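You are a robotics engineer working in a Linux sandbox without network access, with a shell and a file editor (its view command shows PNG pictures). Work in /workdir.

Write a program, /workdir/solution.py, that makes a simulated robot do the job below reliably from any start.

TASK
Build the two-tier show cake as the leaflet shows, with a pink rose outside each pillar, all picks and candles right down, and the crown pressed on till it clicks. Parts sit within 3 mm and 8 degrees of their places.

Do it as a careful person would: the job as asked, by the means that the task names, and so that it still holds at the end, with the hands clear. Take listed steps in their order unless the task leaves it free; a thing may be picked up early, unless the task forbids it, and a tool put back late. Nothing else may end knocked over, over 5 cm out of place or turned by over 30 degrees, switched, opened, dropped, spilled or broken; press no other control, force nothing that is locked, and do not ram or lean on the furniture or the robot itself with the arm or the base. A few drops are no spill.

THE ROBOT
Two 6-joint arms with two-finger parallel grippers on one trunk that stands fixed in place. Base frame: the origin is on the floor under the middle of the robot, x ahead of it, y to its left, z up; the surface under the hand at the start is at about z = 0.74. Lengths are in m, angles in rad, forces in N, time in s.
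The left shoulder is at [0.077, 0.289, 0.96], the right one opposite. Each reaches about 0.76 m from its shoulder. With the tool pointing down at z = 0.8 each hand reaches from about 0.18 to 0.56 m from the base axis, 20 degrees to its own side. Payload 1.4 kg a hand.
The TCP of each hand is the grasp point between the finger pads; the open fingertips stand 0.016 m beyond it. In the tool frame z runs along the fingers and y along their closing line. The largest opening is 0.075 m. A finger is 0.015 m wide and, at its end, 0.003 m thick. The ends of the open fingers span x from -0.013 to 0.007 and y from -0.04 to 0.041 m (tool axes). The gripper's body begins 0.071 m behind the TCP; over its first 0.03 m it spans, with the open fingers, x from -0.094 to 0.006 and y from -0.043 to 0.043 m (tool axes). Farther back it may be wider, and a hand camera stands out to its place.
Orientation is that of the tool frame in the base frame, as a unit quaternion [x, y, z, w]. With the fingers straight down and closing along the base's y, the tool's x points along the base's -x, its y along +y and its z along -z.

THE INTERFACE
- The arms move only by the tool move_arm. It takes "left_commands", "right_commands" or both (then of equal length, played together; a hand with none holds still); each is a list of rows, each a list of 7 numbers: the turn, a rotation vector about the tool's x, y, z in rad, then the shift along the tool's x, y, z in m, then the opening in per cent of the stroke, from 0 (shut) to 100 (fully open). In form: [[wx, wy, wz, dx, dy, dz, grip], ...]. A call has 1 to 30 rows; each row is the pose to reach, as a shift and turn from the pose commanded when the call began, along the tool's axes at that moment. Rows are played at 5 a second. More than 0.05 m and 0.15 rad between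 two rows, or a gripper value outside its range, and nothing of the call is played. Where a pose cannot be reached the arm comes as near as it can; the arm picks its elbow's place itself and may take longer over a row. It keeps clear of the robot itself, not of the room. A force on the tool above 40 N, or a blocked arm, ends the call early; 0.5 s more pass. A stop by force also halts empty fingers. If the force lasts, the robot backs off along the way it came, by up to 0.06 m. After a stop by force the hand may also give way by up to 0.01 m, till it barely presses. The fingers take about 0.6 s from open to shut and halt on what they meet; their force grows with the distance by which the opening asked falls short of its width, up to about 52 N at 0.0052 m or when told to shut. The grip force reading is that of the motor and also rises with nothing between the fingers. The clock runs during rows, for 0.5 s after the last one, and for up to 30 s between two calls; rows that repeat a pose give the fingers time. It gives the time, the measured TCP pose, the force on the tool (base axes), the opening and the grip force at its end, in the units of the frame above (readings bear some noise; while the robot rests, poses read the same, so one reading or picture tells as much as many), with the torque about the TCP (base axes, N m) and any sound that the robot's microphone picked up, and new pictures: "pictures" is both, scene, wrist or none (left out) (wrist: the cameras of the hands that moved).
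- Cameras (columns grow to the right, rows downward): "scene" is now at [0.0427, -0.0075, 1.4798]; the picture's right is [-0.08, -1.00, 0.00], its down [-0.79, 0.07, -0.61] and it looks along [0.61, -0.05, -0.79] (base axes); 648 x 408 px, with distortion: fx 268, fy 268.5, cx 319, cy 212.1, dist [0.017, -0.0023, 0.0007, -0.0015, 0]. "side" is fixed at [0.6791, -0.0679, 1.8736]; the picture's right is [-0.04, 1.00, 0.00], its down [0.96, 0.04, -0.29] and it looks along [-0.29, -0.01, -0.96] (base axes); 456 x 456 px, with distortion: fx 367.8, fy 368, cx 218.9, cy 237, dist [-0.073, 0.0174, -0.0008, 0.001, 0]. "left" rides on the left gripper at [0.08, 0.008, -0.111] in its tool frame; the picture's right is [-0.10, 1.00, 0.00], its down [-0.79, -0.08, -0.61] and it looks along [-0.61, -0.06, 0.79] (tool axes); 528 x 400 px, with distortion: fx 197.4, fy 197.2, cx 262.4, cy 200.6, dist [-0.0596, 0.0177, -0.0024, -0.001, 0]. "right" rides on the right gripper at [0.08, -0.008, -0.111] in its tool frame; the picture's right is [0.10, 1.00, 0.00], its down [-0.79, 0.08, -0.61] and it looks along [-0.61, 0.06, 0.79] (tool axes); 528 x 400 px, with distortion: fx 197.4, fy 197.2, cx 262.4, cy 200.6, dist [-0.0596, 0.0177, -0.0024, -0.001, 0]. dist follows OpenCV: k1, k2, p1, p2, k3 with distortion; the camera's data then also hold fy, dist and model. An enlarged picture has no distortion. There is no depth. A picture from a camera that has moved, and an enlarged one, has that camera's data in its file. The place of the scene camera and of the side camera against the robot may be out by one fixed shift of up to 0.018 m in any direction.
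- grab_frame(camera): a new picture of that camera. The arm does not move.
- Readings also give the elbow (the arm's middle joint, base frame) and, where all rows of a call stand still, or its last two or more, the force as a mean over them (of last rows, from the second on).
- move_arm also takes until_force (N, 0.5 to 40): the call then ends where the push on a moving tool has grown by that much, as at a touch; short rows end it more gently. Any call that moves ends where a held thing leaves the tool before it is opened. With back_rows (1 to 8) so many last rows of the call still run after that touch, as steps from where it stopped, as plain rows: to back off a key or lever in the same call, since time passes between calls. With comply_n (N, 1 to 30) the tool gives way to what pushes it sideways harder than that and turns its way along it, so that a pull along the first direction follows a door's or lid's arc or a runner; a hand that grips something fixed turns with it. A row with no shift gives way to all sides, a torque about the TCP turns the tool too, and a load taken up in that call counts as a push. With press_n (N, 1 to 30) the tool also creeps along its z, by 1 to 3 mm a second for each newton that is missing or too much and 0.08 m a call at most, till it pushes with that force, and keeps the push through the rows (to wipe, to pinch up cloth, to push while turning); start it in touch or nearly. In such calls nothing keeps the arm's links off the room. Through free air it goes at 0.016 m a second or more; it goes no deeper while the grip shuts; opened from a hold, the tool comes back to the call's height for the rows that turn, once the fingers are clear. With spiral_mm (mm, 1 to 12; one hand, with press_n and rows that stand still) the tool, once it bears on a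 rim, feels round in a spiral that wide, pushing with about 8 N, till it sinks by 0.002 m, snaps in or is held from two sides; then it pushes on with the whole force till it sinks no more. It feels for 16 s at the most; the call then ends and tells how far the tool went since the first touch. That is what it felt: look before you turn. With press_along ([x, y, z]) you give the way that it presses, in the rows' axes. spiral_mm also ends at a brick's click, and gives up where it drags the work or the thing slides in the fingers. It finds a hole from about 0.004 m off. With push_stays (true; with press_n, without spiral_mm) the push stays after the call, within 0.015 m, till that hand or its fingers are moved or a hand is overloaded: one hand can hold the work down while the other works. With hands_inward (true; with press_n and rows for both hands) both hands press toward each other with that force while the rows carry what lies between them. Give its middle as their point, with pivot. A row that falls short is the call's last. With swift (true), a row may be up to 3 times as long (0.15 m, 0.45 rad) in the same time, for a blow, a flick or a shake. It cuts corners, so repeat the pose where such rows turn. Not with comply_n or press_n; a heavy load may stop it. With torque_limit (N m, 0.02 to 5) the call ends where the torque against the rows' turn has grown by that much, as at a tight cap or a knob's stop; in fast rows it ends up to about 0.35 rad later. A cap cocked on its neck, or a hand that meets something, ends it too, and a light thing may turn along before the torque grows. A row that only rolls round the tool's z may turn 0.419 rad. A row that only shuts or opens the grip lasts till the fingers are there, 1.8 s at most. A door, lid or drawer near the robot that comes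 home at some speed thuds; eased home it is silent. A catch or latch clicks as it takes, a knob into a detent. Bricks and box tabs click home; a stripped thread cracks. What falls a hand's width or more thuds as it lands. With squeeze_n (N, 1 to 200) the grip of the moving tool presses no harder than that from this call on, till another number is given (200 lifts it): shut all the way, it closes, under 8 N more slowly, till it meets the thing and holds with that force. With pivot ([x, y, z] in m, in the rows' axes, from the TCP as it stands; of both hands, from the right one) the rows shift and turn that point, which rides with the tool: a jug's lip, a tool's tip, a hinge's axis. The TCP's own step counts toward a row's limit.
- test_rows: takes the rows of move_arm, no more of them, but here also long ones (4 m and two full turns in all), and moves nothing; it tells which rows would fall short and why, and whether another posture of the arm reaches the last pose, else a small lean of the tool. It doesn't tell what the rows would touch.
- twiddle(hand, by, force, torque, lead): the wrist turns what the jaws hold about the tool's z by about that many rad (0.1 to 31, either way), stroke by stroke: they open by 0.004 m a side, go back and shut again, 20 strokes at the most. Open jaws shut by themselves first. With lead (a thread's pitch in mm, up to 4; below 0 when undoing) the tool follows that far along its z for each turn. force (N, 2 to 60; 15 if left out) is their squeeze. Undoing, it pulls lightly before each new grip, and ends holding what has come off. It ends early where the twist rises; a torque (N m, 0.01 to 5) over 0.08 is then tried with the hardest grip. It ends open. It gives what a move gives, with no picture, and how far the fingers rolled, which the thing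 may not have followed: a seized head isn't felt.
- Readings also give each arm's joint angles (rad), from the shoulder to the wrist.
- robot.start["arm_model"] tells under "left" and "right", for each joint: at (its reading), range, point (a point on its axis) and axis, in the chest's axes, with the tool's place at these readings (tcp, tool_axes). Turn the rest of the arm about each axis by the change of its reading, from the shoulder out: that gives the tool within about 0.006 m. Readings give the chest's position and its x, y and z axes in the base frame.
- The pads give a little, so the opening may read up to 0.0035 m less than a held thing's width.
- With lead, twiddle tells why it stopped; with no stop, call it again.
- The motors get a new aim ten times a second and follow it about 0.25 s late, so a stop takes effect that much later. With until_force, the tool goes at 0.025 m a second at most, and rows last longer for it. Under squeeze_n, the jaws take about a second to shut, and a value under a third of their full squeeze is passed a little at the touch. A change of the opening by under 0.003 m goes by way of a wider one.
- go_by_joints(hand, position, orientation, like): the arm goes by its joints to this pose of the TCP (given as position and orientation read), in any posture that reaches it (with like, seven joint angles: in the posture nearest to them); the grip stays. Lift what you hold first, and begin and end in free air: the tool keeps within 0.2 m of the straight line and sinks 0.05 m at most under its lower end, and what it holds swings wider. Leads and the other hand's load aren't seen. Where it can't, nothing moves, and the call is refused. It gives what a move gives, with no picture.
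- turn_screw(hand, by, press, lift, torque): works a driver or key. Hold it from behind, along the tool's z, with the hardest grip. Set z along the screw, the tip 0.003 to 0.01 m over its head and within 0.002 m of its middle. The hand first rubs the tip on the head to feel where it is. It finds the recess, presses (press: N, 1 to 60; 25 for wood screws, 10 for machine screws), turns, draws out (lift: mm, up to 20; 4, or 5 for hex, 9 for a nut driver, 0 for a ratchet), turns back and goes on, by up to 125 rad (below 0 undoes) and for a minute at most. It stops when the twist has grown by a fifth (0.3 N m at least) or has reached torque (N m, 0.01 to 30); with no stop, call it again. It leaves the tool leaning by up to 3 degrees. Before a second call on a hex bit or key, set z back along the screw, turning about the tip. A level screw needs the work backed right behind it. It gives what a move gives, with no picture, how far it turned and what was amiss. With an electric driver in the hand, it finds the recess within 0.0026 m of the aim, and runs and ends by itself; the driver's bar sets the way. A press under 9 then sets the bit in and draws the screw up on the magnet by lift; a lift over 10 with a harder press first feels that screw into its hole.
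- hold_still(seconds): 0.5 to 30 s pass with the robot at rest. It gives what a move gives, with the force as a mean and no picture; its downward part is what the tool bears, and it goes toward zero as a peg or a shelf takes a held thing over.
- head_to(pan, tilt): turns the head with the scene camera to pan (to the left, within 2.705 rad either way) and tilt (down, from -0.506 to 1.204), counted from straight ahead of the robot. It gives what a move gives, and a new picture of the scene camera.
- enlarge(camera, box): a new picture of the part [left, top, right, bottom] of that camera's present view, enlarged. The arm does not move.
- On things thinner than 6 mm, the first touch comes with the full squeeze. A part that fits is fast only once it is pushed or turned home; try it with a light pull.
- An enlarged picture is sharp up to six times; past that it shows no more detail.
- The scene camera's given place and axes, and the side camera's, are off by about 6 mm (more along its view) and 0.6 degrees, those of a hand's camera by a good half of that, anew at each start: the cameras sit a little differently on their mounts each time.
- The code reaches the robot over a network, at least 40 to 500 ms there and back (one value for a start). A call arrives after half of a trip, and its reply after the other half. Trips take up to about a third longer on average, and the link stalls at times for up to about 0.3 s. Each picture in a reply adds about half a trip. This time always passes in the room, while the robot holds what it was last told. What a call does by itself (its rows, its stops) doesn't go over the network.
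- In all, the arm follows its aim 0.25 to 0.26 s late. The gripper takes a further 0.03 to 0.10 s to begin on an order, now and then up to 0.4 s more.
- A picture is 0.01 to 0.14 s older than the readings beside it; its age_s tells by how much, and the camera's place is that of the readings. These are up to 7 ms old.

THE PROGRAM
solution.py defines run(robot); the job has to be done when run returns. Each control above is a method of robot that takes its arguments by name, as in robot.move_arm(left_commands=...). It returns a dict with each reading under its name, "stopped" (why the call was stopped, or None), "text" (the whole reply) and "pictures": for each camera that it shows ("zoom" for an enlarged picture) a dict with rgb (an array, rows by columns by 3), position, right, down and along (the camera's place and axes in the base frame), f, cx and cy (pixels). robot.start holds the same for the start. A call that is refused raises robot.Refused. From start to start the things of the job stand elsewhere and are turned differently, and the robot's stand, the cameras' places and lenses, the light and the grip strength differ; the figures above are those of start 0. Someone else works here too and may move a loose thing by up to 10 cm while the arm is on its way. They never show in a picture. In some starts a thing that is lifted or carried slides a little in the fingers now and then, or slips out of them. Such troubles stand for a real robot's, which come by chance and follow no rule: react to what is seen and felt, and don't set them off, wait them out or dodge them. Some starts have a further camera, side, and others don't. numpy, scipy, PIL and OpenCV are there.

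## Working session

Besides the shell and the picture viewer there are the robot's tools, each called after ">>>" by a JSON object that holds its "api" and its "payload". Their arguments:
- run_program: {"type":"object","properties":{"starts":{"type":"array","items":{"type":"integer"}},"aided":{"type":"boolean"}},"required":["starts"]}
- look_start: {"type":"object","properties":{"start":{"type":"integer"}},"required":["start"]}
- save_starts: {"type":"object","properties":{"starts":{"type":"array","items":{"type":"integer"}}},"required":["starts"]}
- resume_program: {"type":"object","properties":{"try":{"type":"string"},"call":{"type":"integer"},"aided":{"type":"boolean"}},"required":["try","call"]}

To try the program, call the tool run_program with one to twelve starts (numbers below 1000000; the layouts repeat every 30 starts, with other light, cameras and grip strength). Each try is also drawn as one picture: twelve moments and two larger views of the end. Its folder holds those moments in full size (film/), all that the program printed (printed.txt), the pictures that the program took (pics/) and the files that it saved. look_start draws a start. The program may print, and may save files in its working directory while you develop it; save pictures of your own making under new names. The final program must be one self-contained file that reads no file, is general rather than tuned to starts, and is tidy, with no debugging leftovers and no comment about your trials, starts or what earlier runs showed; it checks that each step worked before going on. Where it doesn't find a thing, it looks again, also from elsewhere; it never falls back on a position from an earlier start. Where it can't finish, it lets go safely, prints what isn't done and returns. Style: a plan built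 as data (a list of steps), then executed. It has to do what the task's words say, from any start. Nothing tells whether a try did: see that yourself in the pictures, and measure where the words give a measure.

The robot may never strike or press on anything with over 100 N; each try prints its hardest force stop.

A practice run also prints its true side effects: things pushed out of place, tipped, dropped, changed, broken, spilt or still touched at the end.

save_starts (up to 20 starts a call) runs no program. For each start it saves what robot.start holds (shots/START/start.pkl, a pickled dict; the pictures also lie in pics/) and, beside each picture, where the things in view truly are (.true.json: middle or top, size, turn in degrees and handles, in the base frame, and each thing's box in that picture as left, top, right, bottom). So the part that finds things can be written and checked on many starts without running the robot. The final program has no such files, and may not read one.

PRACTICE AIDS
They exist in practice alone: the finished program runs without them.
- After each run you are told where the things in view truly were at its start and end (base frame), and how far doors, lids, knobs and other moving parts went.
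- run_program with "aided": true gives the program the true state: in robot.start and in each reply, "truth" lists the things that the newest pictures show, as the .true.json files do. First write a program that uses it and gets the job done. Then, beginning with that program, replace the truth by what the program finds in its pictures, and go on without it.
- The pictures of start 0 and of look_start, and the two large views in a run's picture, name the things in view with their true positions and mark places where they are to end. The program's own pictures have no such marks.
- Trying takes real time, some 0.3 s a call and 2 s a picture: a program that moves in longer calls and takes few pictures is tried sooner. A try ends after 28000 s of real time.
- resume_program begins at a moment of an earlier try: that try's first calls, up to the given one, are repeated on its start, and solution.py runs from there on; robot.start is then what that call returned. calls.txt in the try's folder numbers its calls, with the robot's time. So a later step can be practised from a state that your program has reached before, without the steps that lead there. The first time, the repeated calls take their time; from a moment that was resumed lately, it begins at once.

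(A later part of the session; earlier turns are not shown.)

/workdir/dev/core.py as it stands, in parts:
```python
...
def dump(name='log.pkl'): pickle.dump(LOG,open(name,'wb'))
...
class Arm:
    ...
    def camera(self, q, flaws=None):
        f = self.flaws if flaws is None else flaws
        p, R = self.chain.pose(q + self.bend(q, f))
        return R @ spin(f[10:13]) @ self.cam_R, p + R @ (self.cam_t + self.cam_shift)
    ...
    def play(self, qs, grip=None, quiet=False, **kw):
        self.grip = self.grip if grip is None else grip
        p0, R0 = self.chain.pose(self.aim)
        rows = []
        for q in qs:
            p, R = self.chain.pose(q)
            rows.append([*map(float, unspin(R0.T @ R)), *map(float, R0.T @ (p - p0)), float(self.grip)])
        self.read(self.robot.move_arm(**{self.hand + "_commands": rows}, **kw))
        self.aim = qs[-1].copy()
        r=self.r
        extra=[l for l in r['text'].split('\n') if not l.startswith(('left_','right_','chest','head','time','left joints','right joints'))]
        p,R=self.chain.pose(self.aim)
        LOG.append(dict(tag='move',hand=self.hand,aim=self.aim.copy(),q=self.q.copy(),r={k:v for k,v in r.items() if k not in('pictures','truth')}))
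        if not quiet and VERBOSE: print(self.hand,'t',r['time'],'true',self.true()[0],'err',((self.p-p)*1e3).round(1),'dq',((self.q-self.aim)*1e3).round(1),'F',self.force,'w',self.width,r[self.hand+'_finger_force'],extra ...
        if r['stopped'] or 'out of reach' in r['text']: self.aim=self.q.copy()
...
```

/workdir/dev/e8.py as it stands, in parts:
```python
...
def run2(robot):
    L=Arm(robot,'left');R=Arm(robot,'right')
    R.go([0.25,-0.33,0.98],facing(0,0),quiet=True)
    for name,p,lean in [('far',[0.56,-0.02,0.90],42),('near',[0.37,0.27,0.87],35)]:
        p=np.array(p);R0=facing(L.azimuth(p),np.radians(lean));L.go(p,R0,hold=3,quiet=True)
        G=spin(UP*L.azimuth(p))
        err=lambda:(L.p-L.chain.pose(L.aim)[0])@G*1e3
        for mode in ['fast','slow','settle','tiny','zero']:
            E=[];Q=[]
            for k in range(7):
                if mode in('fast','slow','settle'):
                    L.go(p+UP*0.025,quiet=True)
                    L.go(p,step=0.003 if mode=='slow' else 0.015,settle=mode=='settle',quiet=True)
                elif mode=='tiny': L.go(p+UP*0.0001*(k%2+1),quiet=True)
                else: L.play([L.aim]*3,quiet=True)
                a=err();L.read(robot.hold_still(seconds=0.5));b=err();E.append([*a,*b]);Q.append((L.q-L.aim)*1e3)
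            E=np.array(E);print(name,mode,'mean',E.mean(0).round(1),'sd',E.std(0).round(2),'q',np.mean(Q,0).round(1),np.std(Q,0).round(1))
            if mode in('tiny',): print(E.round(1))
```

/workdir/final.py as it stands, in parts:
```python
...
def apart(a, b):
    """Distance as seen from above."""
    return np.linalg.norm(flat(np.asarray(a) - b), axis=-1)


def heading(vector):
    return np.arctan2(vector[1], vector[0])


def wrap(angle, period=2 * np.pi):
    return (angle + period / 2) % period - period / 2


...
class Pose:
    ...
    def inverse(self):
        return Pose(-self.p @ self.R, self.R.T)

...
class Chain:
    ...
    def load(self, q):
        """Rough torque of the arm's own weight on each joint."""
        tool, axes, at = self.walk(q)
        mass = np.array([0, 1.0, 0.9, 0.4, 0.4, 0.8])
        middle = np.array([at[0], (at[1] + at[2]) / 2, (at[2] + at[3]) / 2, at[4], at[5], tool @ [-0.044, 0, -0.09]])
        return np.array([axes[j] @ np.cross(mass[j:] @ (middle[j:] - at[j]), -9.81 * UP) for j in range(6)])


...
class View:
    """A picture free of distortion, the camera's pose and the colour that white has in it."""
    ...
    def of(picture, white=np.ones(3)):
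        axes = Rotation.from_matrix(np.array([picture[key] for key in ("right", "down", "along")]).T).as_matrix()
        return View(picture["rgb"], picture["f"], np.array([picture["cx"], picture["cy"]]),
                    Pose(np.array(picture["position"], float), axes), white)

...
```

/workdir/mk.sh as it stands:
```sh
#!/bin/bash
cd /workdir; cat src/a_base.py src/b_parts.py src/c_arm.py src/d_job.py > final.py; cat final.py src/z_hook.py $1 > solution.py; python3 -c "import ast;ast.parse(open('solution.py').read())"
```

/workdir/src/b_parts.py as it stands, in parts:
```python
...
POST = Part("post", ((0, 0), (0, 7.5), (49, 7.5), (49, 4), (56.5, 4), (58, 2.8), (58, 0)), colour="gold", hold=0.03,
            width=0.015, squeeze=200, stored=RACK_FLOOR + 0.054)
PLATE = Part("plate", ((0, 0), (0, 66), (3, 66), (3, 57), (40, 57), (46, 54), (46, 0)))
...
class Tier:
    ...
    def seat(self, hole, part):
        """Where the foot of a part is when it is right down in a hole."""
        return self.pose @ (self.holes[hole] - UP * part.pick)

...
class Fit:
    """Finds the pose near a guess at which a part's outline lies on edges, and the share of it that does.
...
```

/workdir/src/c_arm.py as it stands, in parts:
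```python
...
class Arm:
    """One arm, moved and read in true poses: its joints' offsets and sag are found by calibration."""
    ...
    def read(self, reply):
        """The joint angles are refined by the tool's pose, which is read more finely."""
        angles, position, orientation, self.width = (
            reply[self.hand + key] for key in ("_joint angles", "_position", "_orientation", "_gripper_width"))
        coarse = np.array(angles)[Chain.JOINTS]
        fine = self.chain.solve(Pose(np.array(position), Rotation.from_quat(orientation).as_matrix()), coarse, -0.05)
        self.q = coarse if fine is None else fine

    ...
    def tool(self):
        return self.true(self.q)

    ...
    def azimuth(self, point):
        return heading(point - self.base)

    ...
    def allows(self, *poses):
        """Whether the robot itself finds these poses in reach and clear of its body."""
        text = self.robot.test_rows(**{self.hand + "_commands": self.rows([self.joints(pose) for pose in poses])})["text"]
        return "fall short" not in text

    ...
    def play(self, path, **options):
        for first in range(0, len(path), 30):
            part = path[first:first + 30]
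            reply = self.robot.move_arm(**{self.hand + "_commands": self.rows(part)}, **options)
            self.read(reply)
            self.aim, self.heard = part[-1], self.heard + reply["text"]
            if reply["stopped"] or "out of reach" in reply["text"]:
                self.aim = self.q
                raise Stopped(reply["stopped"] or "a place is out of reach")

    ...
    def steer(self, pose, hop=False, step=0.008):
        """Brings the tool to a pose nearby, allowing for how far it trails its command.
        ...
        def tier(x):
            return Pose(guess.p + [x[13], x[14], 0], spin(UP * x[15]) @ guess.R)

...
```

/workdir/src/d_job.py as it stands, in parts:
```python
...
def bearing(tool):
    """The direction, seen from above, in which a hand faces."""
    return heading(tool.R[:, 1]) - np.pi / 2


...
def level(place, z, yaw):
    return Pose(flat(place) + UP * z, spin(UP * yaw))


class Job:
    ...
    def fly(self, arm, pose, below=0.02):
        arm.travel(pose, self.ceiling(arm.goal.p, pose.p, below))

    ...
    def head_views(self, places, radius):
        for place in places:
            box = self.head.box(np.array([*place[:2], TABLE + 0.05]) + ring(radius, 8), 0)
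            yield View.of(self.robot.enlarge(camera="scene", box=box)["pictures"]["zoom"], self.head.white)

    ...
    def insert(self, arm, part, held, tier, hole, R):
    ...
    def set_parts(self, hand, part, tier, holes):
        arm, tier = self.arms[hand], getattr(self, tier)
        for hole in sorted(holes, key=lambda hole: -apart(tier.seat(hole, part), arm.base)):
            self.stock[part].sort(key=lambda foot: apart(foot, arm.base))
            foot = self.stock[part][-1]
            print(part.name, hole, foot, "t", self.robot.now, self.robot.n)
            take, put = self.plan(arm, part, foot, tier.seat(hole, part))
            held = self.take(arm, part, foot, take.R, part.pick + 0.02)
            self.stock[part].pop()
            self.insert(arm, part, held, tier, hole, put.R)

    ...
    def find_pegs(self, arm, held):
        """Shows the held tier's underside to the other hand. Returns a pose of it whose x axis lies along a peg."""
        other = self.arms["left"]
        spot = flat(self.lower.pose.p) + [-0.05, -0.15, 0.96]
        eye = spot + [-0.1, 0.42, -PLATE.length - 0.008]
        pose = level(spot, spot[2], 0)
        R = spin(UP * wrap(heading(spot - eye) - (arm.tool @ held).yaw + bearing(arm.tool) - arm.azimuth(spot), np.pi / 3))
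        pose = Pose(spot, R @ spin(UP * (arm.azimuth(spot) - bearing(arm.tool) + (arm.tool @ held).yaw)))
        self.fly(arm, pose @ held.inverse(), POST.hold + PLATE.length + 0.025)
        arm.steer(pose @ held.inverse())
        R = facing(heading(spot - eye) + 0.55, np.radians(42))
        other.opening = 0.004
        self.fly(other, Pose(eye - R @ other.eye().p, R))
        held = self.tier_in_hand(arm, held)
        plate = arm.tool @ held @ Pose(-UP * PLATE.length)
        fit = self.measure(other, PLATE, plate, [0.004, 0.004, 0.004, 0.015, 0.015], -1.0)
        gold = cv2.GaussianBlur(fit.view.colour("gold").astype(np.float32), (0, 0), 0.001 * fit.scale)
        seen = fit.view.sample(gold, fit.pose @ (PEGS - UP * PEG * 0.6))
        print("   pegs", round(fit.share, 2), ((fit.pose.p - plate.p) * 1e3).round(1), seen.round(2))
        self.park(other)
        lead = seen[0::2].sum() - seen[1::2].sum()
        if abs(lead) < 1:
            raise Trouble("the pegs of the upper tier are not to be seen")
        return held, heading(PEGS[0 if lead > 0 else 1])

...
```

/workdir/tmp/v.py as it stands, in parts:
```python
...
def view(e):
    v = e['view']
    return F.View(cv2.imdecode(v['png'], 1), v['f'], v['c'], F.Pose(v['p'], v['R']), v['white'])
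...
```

```bash
cd /workdir; python3 - <<'EOF'
s=open('/workdir/src/d_job.py').read()
old=s[s.index("        pose = level(spot, spot[2], 0)\n"):s.index("        self.fly(arm, pose @ held.inverse(), POST.hold + PLATE.length + 0.025)\n        arm.steer(pose @ held.inverse())")]
s=s.replace(old,'''        easy = (arm.tool @ held).yaw + arm.azimuth(spot) - bearing(arm.tool)
        pose = level(spot, spot[2], easy + wrap(heading(spot - eye) - easy, np.pi / 3))
''')
s=s.replace('''        for hole in sorted(holes, key=lambda hole: -apart(tier.seat(hole, part), arm.base)):
''','''        for hole in sorted(set(holes) & set(tier.empty), key=lambda hole: -apart(tier.seat(hole, part), arm.base)):
            checkpoint(self)
''')
open('/workdir/src/d_job.py','w').write(s)
EOF
cat > src/z_hook.py <<'EOF'


# ======== development hook (not part of the final program)
import pickle as _pk, traceback as _tb, sys as _sys, time as _time, base64 as _b64, zlib as _z
np.set_printoptions(precision=4, suppress=True, linewidth=200)
_LOG = []; _STATE = None; _STEP = [0]; _SKIP = ()
class _Robot:
    def __init__(s, r): s.r = r; s.start = r.start; s.Refused = r.Refused; s.now = 0; s.n = 0; s.truth = None; s.last = r.start
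    def __getattr__(s, k):
        f = getattr(s.r, k)
        def g(**kw):
            r = f(**kw); s.n += 1; s.now = r.get('time', s.now) or s.now; s.truth = r.get('truth', s.truth)
            extra = [l for l in r['text'].split('\n') if not l.startswith(('left_', 'right_', 'chest', 'head', 'time', 'left joints', 'right joints'))]
            if k in ('move_arm', 'hold_still', 'go_by_joints'):
                s.last = r
                _LOG.append(dict(tag='move', n=s.n, kw=kw, r={a: b for a, b in r.items() if a != 'pictures'}))
                if extra or r['stopped']: print('   !!', s.n, s.now, r['stopped'], extra)
            if k == 'test_rows' and 'fall short' in r['text']: print('   test', r['text'][:110].replace('\n', ' '))
            if k == 'enlarge' and kw['camera'] == 'scene':
                _LOG.append(dict(tag='scene', n=s.n, view=_pack(View.of(r['pictures']['zoom'])), truth=r.get('truth')))
            return r
        return g
def _pack(v): return dict(png=cv2.imencode('.jpg', v.rgb, [cv2.IMWRITE_JPEG_QUALITY, 95, cv2.IMWRITE_JPEG_SAMPLING_FACTOR, cv2.IMWRITE_JPEG_SAMPLING_FACTOR_444])[1], f=v.f, c=v.centre, p=v.camera.p, R=v.camera.R, white=v.white)
_look = Arm.look
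def _look2(s, *a, **k):
    v = _look(s, *a, **k); f = _sys._getframe(1)
    while f.f_code.co_name in ('measure', 'in_hand'): f = f.f_back
    _LOG.append(dict(tag=f.f_code.co_name, n=s.robot.n, hand=s.hand, view=_pack(v), tool=(s.tool.p, s.tool.R), q=s.q, aim=s.aim, width=s.width, truth=s.robot.truth, fits=[]))
    return v
Arm.look = _look2
_fit = Fit.__init__
def _fit2(s, view, part, guess, spread, low=-1.0):
    _fit(s, view, part, guess, spread, low)
    for e in _LOG[::-1]:
        if 'view' in e and np.array_equal(e['view']['c'], view.centre):
            e.setdefault('fits', []).append(dict(part=part.name, guess=(guess.p, guess.R), spread=spread, low=low, pose=(s.pose.p, s.pose.R), share=s.share)); e['view']['white'] = view.white; break
Fit.__init__ = _fit2
def _flat(o):
    if isinstance(o, Part): return ('@part', o.name)
    if isinstance(o, _Robot): return ('@robot',)
    if isinstance(o, View): o = replace(o, rgb=np.zeros(o.rgb.shape, np.uint8))
    if isinstance(o, (Job, Arm, Tier, Chain, Pose, View)): return ('@obj', type(o).__name__, {k: _flat(v) for k, v in vars(o).items() if k != 'heard'})
    if isinstance(o, dict): return ('@dict', [(_flat(k), _flat(v)) for k, v in o.items()])
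    if isinstance(o, list): return [_flat(v) for v in o]
    return o
def _unflat(o, r):
    if isinstance(o, list): return [_unflat(v, r) for v in o]
    if not (isinstance(o, tuple) and o and isinstance(o[0], str)): return o
    if o[0] == '@part': return {p.name: p for p in globals().values() if isinstance(p, Part)}[o[1]]
    if o[0] == '@robot': return r
    if o[0] == '@dict': return {_unflat(k, r): _unflat(v, r) for k, v in o[1]}
    x = object.__new__(globals()[o[1]]); x.__dict__.update({k: _unflat(v, r) for k, v in o[2].items()})
    if o[1] == 'Arm': x.heard = ''
    return x
def checkpoint(job):
    _LOG.append(dict(tag='state', n=job.robot.n, step=_STEP[0], state=_z.compress(_pk.dumps(_flat(job)))))
_run = run
def run(robot):
    global PLAN, Job
    r = _Robot(robot); t0 = _time.process_time()
    def wrapped(k, f):
        def g(job, *a):
            _STEP[0] = k; checkpoint(job); print('==', PLAN0[k][0], r.n, r.now); return f(job, *a)
        return g
    PLAN0 = list(PLAN); first = 0
    if _STATE:
        first, r.n, blob = _STATE
        job = _unflat(_pk.loads(_z.decompress(_b64.b64decode(blob))), r)
        Job.__init__ = lambda s, robot: s.__dict__.update(job.__dict__)
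    PLAN = [(n, wrapped(k, f), a) for k, (n, f, a) in enumerate(PLAN0) if k >= first and n not in _SKIP]
    try: _run(r)
    except Exception: print(_tb.format_exc()[-1500:])
    finally:
        _pk.dump(_LOG, open('log.pkl', 'wb')); print('cpu', round(_time.process_time() - t0))
        print('\n'.join(['.' * 99] * 30))
EOF
cat > res.sh <<'EOF'
#!/bin/bash
# res.sh RUN [N] [extra]: list checkpoints, or build a solution that resumes at checkpoint N
cd /workdir; python3 - "$@" <<'PY'
import sys,pickle,glob,base64,os
L=pickle.load(open(sorted(glob.glob('runs/%s*/log.pkl'%sys.argv[1]))[0],'rb')); S=[e for e in L if e['tag']=='state']
if len(sys.argv)<3: print([(e['step'],e['n']) for e in S])
else:
    e=[e for e in S if e['n']==int(sys.argv[2])][-1]
    open('tmp/state.py','w').write('_STATE=(%d,%d,%r)\n'%(e['step'],e['n'],base64.b64encode(e['state']))+(open(sys.argv[3]).read() if len(sys.argv)>3 else ''))
    os.system('./mk.sh tmp/state.py')
PY
EOF
chmod +x res.sh; echo '_SKIP=("pink roses","yellow roses")' > tmp/skip.py; ./mk.sh tmp/skip.py
```

```text
(no output)
```

>>> {"api": "run_program", "payload": {"starts": [0,13], "aided": true}}

```text
start 0: the program ran to its end; ended at 211 s after 133 calls; force stops 0; side effects: none; picture: runs/016_start0/film.png
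truly, at the start (base frame, m): lower cake tier middle [0.486, -0.009, 0.773], turned -91.0 degrees; pink sugar rose middle [0.358, 0.32, 0.774], turned -82.0 degrees; yellow sugar rose middle [0.367, 0.262, 0.774], turned -82.0 degrees; yellow sugar rose middle [0.375, 0.205, 0.774], turned -82.0 degrees; pink sugar rose middle [0.416, 0.328, 0.774], turned -82.0 degrees; yellow sugar rose middle [0.424, 0.27, 0.774], turned -82.0 degrees; yellow sugar rose middle [0.432, 0.213, 0.774], turned -82.0 degrees; pink sugar rose middle [0.473, 0.336, 0.774], turned -82.0 degrees; yellow sugar rose middle [0.481, 0.279, 0.774], turned -82.0 degrees; yellow sugar rose middle [0.49, 0.221, 0.774], turned -82.0 degrees; cake pillar middle [0.531, 0.344, 0.785], turned -82.0 degrees; cake pillar middle [0.539, 0.287, 0.785], turned -82.0 degrees; cake pillar middle [0.547, 0.229, 0.785], turned -82.0 degrees; upper cake tier middle [0.51, -0.355, 0.804], turned -100.0 degrees; blue cake candle middle [0.364, -0.263, 0.778], turned -100.0 degrees; blue cake candle middle [0.357, -0.307, 0.778], turned -100.0 degrees
truly, at the end (base frame, m): lower cake tier middle [0.542, 0.061, 0.773], turned -92.0 degrees; pink sugar rose middle [0.358, 0.32, 0.774], turned -82.0 degrees; yellow sugar rose middle [0.367, 0.262, 0.774], turned -82.0 degrees; yellow sugar rose middle [0.375, 0.205, 0.774], turned -82.0 degrees; pink sugar rose middle [0.416, 0.328, 0.774], turned -82.0 degrees; yellow sugar rose middle [0.424, 0.27, 0.774], turned -82.0 degrees; yellow sugar rose middle [0.432, 0.213, 0.774], turned -82.0 degrees; pink sugar rose middle [0.473, 0.336, 0.774], turned -82.0 degrees; yellow sugar rose middle [0.481, 0.279, 0.774], turned -82.0 degrees; yellow sugar rose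 middle [0.49, 0.221, 0.774], turned -82.0 degrees; cake pillar middle [0.522, 0.098, 0.815], turned -91.0 degrees; cake pillar middle [0.519, 0.025, 0.815], turned -93.0 degrees; cake pillar middle [0.584, 0.059, 0.815], turned -94.0 degrees; upper cake tier middle [0.51, -0.355, 0.804], turned -100.0 degrees; blue cake candle middle [0.364, -0.263, 0.778], turned -100.0 degrees; blue cake candle middle [0.357, -0.307, 0.778], turned -100.0 degrees
...................................................................................................
...................................................................................................
...................................................................................................
...................................................................................................
...................................................................................................
...................................................................................................
...................................................................................................
...................................................................................................
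...................................................................................................
...................................................................................................
...................................................................................................
...................................................................................................
...................................................................................................
...................................................................................................
...................................................................................................
...................................................................................................
...................................................................................................
...................................................................................................
...................................................................................................
...................................................................................................
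...................................................................................................
...................................................................................................
...................................................................................................
...................................................................................................
...................................................................................................

start 13: the program ran to its end; ended at 236 s after 139 calls; force stops 0; side effects: cake upper is still touched; picture: runs/016_start13/film.png
truly, at the start (base frame, m): lower cake tier middle [0.51, 0.012, 0.773], turned -86.0 degrees; pink sugar rose middle [0.362, 0.336, 0.774], turned -90.0 degrees; yellow sugar rose middle [0.363, 0.278, 0.774], turned -90.0 degrees; yellow sugar rose middle [0.363, 0.22, 0.774], turned -90.0 degrees; pink sugar rose middle [0.42, 0.337, 0.774], turned -90.0 degrees; yellow sugar rose middle [0.421, 0.279, 0.774], turned -90.0 degrees; yellow sugar rose middle [0.421, 0.221, 0.774], turned -90.0 degrees; pink sugar rose middle [0.478, 0.337, 0.774], turned -90.0 degrees; yellow sugar rose middle [0.479, 0.279, 0.774], turned -90.0 degrees; yellow sugar rose middle [0.479, 0.221, 0.774], turned -90.0 degrees; cake pillar middle [0.536, 0.337, 0.785], turned -90.0 degrees; cake pillar middle [0.537, 0.279, 0.785], turned -90.0 degrees; cake pillar middle [0.537, 0.221, 0.785], turned -90.0 degrees; upper cake tier middle [0.527, -0.351, 0.804], turned -106.0 degrees; blue cake candle middle [0.392, -0.244, 0.778], turned -106.0 degrees; blue cake candle middle [0.38, -0.286, 0.778], turned -106.0 degrees
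truly, at the end (base frame, m): lower cake tier middle [0.51, 0.012, 0.773], turned -86.0 degrees; pink sugar rose middle [0.362, 0.336, 0.774], turned -90.0 degrees; yellow sugar rose middle [0.363, 0.278, 0.774], turned -90.0 degrees; yellow sugar rose middle [0.363, 0.22, 0.774], turned -90.0 degrees; pink sugar rose middle [0.42, 0.337, 0.774], turned -90.0 degrees; yellow sugar rose middle [0.421, 0.279, 0.774], turned -90.0 degrees; yellow sugar rose middle [0.421, 0.221, 0.774], turned -90.0 degrees; pink sugar rose middle [0.478, 0.337, 0.774], turned -90.0 degrees; yellow sugar rose middle [0.479, 0.279, 0.774], turned -90.0 degrees; yellow sugar rose middle [0.479, 0.221, 0.774], turned -90.0 degrees; cake pillar middle [0.492, -0.026, 0.815], turned -151.0 degrees; cake pillar middle [0.487, 0.047, 0.815], turned -98.0 degrees; cake pillar middle [0.552, 0.015, 0.815], turned -90.0 degrees; upper cake tier middle [0.508, -0.349, 0.816], turned -107.0 degrees; blue cake candle middle [0.392, -0.244, 0.779], turned -106.0 degrees; blue cake candle middle [0.38, -0.286, 0.779], turned -106.0 degrees
...................................................................................................
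...................................................................................................
...................................................................................................
...................................................................................................
...................................................................................................
...................................................................................................
...................................................................................................
...................................................................................................
...................................................................................................
...................................................................................................
...................................................................................................
...................................................................................................
...................................................................................................
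...................................................................................................
...................................................................................................
...................................................................................................
...................................................................................................
...................................................................................................
...................................................................................................
...................................................................................................
...................................................................................................
...................................................................................................
...................................................................................................
...................................................................................................
...................................................................................................
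```

```bash
cd /workdir; for s in 0 13; do grep -v '^\.\.\.\.' runs/016_start$s/printed.txt | cut -c1-200; done; sed -i "s/^        print('\\\\n'.join(\['.' \* 99\] \* 30))$//" src/z_hook.py; tail -3 src/z_hook.py
```

```text
== look over the table 0 0
== calibrate the arms 6 9.6
left calibrated 5 False [36.7 12.3 10.1  7.   9.9] [ 2.84 -6.09  4.17  1.54 -0.87 -2.13] [ 5.8   4.28  6.84 -0.08] [0. 0. 0.] [0.4959 0.0326 0.806 ] 2.0185846918082024
right calibrated 8 True [0.8 0.8 1.2 1.2 1.4 1.7 1.1 2. ] [-0.57 -1.16 -0.03  0.87  1.    1.55] [1.33 1.94 2.37 0.18] [0.0043 0.0002 0.0033] [0.5449 0.0543 0.806 ] 2.03680621080478
joined [0.5229 0.0826 0.806 ] [0.043  0.0846 0.    ] [np.float64(0.04624576732194896), np.float64(0.01299082836580201)]
== find the roses 52 84.3
{'pink rose': [[0.392, 0.349], [0.449, 0.361]], 'yellow rose': [[0.404, 0.292], [0.415, 0.236], [0.461, 0.304], [0.472, 0.248]], 'pillar': [[0.506, 0.373], [0.517, 0.316], [0.528, 0.26]]}
== pillars 56 91.8
pillar 2 [0.5279 0.26   0.7479] t 91.8 56
   plan 0.1 [ 28. -10.   0.]
   above 0.85 [0.5221 0.2571 0.7459] [-5.8 -2.9 -2. ]
   at 0.88 [-0.5 -0.6 -0.3] z -2.4 err [ -1.8  -1.3 -25.6]
   at 0.77 [0.2 0.4 0.6] z -1.8 err [ 0.4  1.7 -0.5]
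   at 0.77 [-0.3  0.5  0.4] z -1.5 err [-1.2  1.4 -0.3]
   at 0.71 [-0.2  0.9 -0.2] z -1.7 err [ 0.1  1.7 -0.5]
   at 0.74 [-0.1  0.1  0.2] z -1.6 err [-0.2  0.6 -0.3]
   width 0.0207
   tier [1, 2, 6, 7, 8, 9, 10] 12 [11.7 12.5 -4.4]
   held 0.61 0.64 moved [ 1.6 -0.7  2.8] [-1.6 -0.2] tilt 1.5 err [-1.4  1.5 -8. ]
   held 0.6 0.62 moved [ 1.4 -0.7  2.7] [-1.6  0. ] tilt 1.6 err [-0.1 -0.   0.5]
   depth 16.0 full 30.6 off [ 0.4 -0.4]
   seated 0.77 [-0.1 -0.7 -0.7]
pillar 1 [0.5167 0.3163 0.7479] t 128.3 82
   plan 0.3 [ 28. -20.   0.]
   above 0.81 [0.5097 0.3109 0.7456] [-6.9 -5.4 -2.4]
   at 0.86 [ 0.6 -2.   0.6] z -1.9 err [  1.3  -2.7 -17.4]
   at 0.77 [0.1 0.3 0.6] z -1.3 err [-0.8  1.  -0.3]
   at 0.79 [-0.2  0.5  0. ] z -1.3 err [0.3 0.8 0.1]
   width 0.0203
   tier [0, 1, 5, 6, 7, 8, 10, 11] 11 [-1.3  3.9 -4. ]
   held 0.63 0.64 moved [0.1 0.3 1.4] [-0.7  0.5] tilt 0.9 err [-2.8  1.8 -5. ]
   held 0.59 0.61 moved [-0.1  0.3  1.5] [-0.8  0.7] tilt 1.5 err [1.7 0.2 3.9]
   held 0.62 0.63 moved [0.  0.3 1.5] [-0.7  0.4] tilt 1.0 err [-0.2 -0.9 -1.3]
   depth 10.8 full 31.3 off [ 0.1 -0.3]
   seated 0.76 [-0.6 -0.7 -0.1]
pillar 0 [0.5056 0.3731 0.7479] t 163.2 106
   plan 0.3 [ 28. -20.   0.]
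   above 0.81 [0.4984 0.3644 0.7455] [-7.2 -8.7 -2.4]
   at 0.88 [-0.   0.2  0.8] z -1.7 err [  0.7  -1.4 -18.5]
   at 0.81 [ 0.4 -1.4  0.6] z -1.1 err [-0.5 -0.7 -0.5]
   width 0.0195
   tier [0, 3, 4, 5, 6, 8, 10, 11] 10 [-1.5 -1.5 -4.1]
   held 0.55 0.57 moved [0.9 0.3 0.9] [-0.7  0.1] tilt 1.2 err [-1.7 -1.1 -2.5]
   held 0.57 0.58 moved [0.9 0.2 0.9] [-0.9  0.1] tilt 1.0 err [-0.2 -0.1  1.1]
   depth 11.3 full 30.3 off [ 0.6 -1.1]
   seated 0.83 [-0.5 -0.4  0.4]
== find the candles 126 193.1
{'candle': [[0.349, -0.338], [0.354, -0.294], [0.359, -0.25], [0.397, -0.344], [0.402, -0.3], [0.407, -0.256]], 'crown': [[0.367, -0.386]]}
== upper tier 130 200.3
upper tier t 205.9 131
   lean 52.0 yaw -5.143135716361836
   above 0.08 [ 0.5453 -0.2662  0.8015] [-4.5 -0.2 -0.5]
Traceback (most recent call last):
  File "solution.py", line 1263, in run
    try: _run(r)
         ~~~~^^^
  File "solution.py", line 1192, in run
    step(job, *arguments)
    ~~~~^^^^^^^^^^^^^^^^^
  File "solution.py", line 1255, in g
    _STEP[0] = k; checkpoint(job); print('==', PLAN0[k][0], r.n, r.now); return f(job, *a)
                                                                                ~^^^^^^^^^
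  File "solution.py", line 1106, in set_tier
    held = self.take(arm, POST, post, facing(yaw, lean), 0.05)
  File "solution.py", line 926, in take
    raise Trouble("the %s is not where it was" % part.name)
<run_path>.Trouble: the post is not where it was

cpu 19
== look over the table 0 0
== calibrate the arms 6 7.3
left calibrated 9 True [1.2 1.3 1.  2.  2.1 1.2 2.3 2.1 2.7] [ 0.86 -1.25 -0.6  -1.68  1.24  0.92] [1.47 1.72 3.74 0.31] [ 0.0016 -0.0025 -0.0004] [0.5177 0.0059 0.806 ] -2.0343330466089795
right calibrated 9 True [1.  1.5 1.7 1.1 2.8 1.6 3.2 2.7 3.4] [ 0.06 -1.7   0.6   0.12  1.75  4.41] [1.9  1.29 2.76 0.24] [-0.0025  0.0002  0.0006] [0.5109 0.0114 0.806 ] -2.031661901826652
joined [0.5162 0.0036 0.806 ] [ 0.0158 -0.0011  0.    ] [np.float64(-0.017420569536328756), np.float64(-0.026957852527990322)]
== find the roses 47 87.5
{'pink rose': [[0.372, 0.333], [0.43, 0.332], [0.489, 0.331]], 'yellow rose': [[0.372, 0.275], [0.371, 0.217], [0.429, 0.274], [0.428, 0.216], [0.486, 0.273], [0.486, 0.216]], 'pillar': [[0.546, 0.33]
== pillars 51 94.8
pillar 1 [0.5434 0.2145 0.7479] t 94.8 51
   plan 0.3 [ 32. -20.   0.]
   above 0.9 [0.5465 0.2122 0.7469] [ 3.2 -2.3 -1. ]
   at 0.89 [ 0.5 -0.5 -0.1] z -1.1 err [ -0.7  -1.6 -25.3]
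   at 0.8 [ 0.4 -0.2 -0.2] z -1.3 err [0.5 1.5 0.1]
   at 0.77 [-0.7  1.4 -0.5] z -1.8 err [-1.6  1.6 -0.6]
   at 0.73 [-0.2  0.4  0.4] z -1.5 err [-0.6  1.5 -0.8]
   at 0.78 [ 0.1  0.5 -0.1] z -1.6 err [ 0.4 -0.3  0.3]
   width 0.0212
   tier [0, 1, 3, 4, 5, 6, 7] 12 [-0.3 -0.1 -0.4]
   held 0.58 0.58 moved [ 2.9 -0.6  3.1] [ 0.2 -0.6] tilt 0.7 err [-1.6  0.8 -2.9]
   held 0.55 0.58 moved [ 5.1 -0.9  1.6] [-0.1 -1.2] tilt 1.0 err [-1.9  1.1  3.6]
   held 0.55 0.58 moved [ 2.8 -0.6  3.1] [ 0.3 -0.5] tilt 0.5 err [ 2.   0.5 -1.4]
   held 0.59 0.59 moved [ 3.  -0.7  3. ] [ 0.  -0.6] tilt 0.5 err [ 0.   0.1 -2.6]
   depth 9.3 full 29.1 off [ 2.3 -0.1]
   seated 0.72 [ 0.7 -0.2 -0. ]
pillar 0 [0.5458 0.3303 0.7479] t 140.5 81
   plan 0.5 [24. 20.  0.]
   above 0.81 [0.5467 0.3342 0.7467] [ 0.9  3.9 -1.2]
   at 0.76 [ 0.9 -0.3 -0.5] z -1.9 err [  0.1  -0.8 -19.5]
   at 0.82 [-0.2 -0.7 -0.1] z -2.0 err [ 0.2 -1.3 -0.1]
   at 0.82 [-0.1  0.1  0.1] z -1.9 err [-0.8 -0.7 -1.6]
   width 0.0207
   tier [0, 2, 3, 4, 5, 7, 8, 11] 11 [-0.3 -0.1  0.1]
   held 0.46 0.56 moved [ 3.2 -0.2  1.9] [ 0.2 -0.6] SLID [1.7 0.3 3.2] [ 0.9 -0. ] tilt 1.0 err [-0.8  0.9  3.3]
   depth 10.6 full 25.5 off [ 0.6 -0.5]
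   seated 0.71 [-0.1 -0.5  0. ]
pillar 2 [0.5445 0.2723 0.7479] t 172.6 101
   plan 0.4 [ 24. -20.   0.]
   above 0.89 [0.5466 0.2721 0.7465] [ 2.  -0.2 -1.4]
   at 0.89 [ 0.4  0.1 -0.1] z -1.6 err [  0.2  -0.  -19. ]
   at 0.81 [ 0.3 -0.1 -0.2] z -1.8 err [ 0.1 -0.1 -0.1]
   width 0.0206
   tier [2, 3, 6, 7, 8, 9, 10, 11] 10 [-0.1  0.2 -0.4]
   held 0.39 0.56 moved [3.4 0.5 2.4] [ 0.5 -0.7] SLID [3.8 2.  2.9] [ 2.9 -2. ] tilt 3.3 err [-3.2 -0.7 -3.3]
   held 0.55 0.48 moved [ 0.1 -0.1 -0. ] [-0.2  0. ] tilt 0.3 err [-0.5 -1.2 -0.2]
   depth 11.6 full 29.2 off [ 1.6 -0.3]
   seated 0.78 [ 1.  -0.3 -0.1]
== find the candles 121 203.8
{'candle': [[0.365, -0.337], [0.378, -0.295], [0.391, -0.252], [0.411, -0.351], [0.424, -0.309], [0.436, -0.267]], 'crown': [[0.371, -0.389]]}
== upper tier 125 210.9
upper tier t 216.9 126
   lean 36.0 yaw -8.17850670271071
   above 0.65 [ 0.5195 -0.3622  0.8037] [-14.3  -2.5   1.7]
   at 0.67 [-1.2 -0.7  0. ] z 1.7 err [ -1.   -0.1 -18.6]
   at 0.68 [-0.4  0.8 -0.9] z 0.8 err [-0.5  1.6 -0.7]
   at 0.66 [-0.2  0.6  0.2] z 0.9 err [ 0.3  1.1 -0.3]
   at 0.66 [-0.1  0.1  0.1] z 1.0 err [0.4 0.7 0.7]
   width 0.0156
   tier in hand [1] [5.3 0.6 1.6] [ 1.2 -0.7 -3.7] z 0.8374 tilt 4.1
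Traceback (most recent call last):
  File "solution.py", line 1263, in run
    try: _run(r)
         ~~~~^^^
  File "solution.py", line 1192, in run
    step(job, *arguments)
    ~~~~^^^^^^^^^^^^^^^^^
  File "solution.py", line 1255, in g
    _STEP[0] = k; checkpoint(job); print('==', PLAN0[k][0], r.n, r.now); return f(job, *a)
                                                                                ~^^^^^^^^^
  File "solution.py", line 1109, in set_tier
    held, peg = self.find_pegs(arm, self.tier_in_hand(arm, held))
                                    ~~~~~~~~~~~~~~~~~^^^^^^^^^^^
  File "solution.py", line 1042, in tier_in_hand
    raise Trouble("the upper tier is not to be seen in the fingers")
<run_path>.Trouble: the upper tier is not to be seen in the fingers

cpu 21
    finally:
        _pk.dump(_LOG, open('log.pkl', 'wb')); print('cpu', round(_time.process_time() - t0))
```

View /workdir/runs/016_start0/film.png

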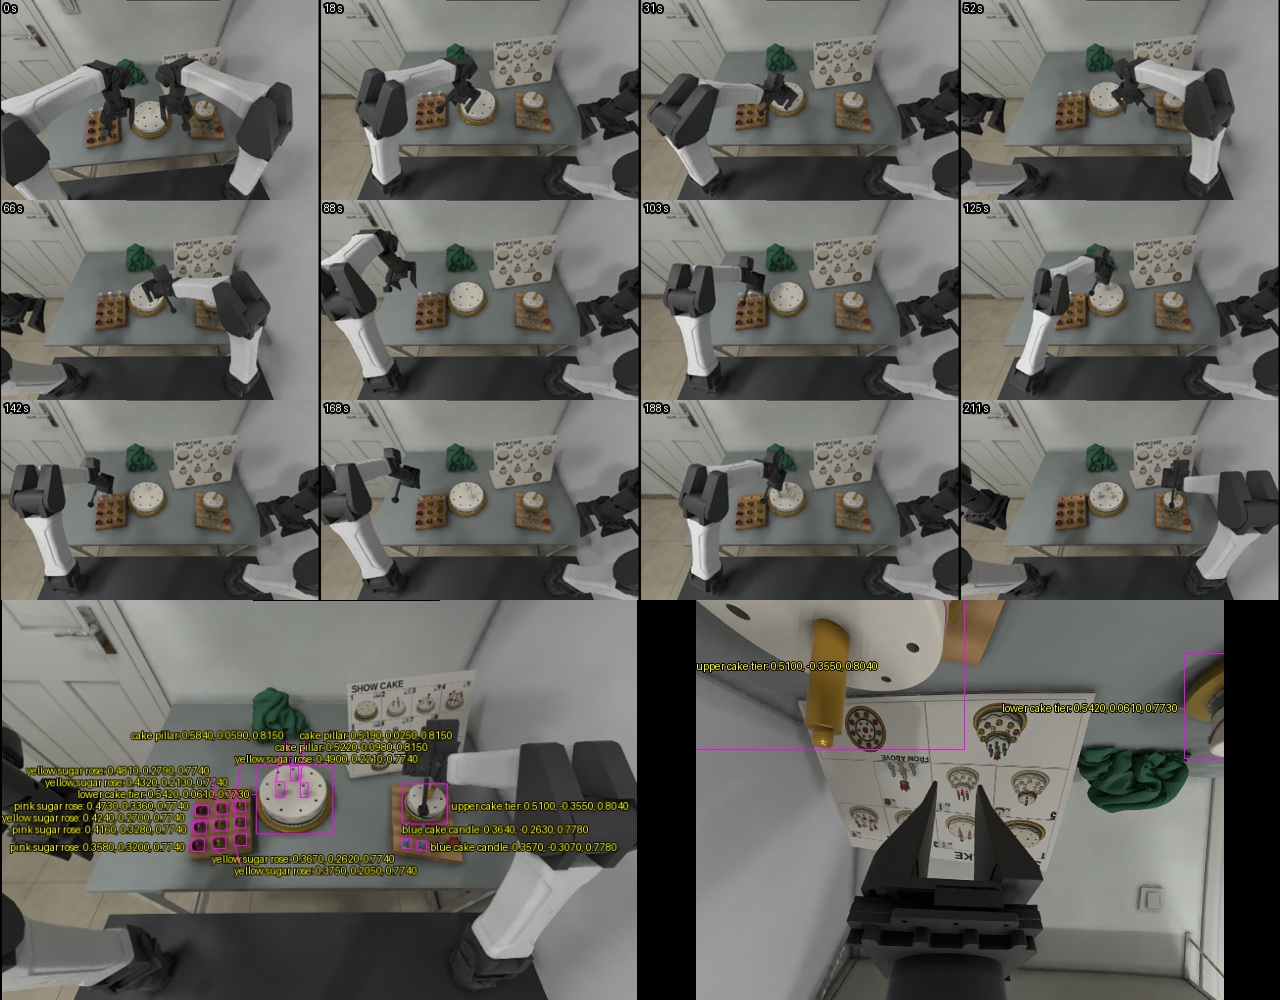

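```bash
cd /workdir; python3 - <<'EOF'
import sys; sys.path.insert(0,'/workdir/tmp')
from v import *
for run in ('016_start13','016_start0'):
    L=load(run); prev=None
    for e in L:
        if e['tag']=='move':
            h='left' if 'left_commands' in e['kw'] else 'right'
            p=np.array(e['r'][h+'_position'])
            if 'squeeze_n' in e['kw']: print(run,e['n'],(p-prev)*1e3,e['r'][h+'_ft_force'])
            prev=p
EOF
python3 tmp/v.py 016_start13 '63,65,66,67,68,69,70,71,72,88,89,90,94,96,107,108,109,110,111,112,113,114' 4 480
```

```text
016_start13 65 [-1.5  0.3 -3.3] [-0.5, -1.0, -0.3]
016_start13 91 [-0.9 -0.9 -3.3] [-0.9, 0.5, -0.1]
016_start13 109 [-1. -1. -3.] [-0.2, -0.3, 0.5]
016_start13 137 [ 0.2 -0.3 -0.5] [-0.5, -0.7, 1.1]
016_start0 70 [-1.1  0.6 -2.8] [-1.2, -0.3, 1.5]
016_start0 92 [ 0.3  0.3 -1.6] [-1.9, -0.5, 0.2]
016_start0 114 [-0.5  0.4 -1. ] [0.8, 0.2, -0.4]
10
```

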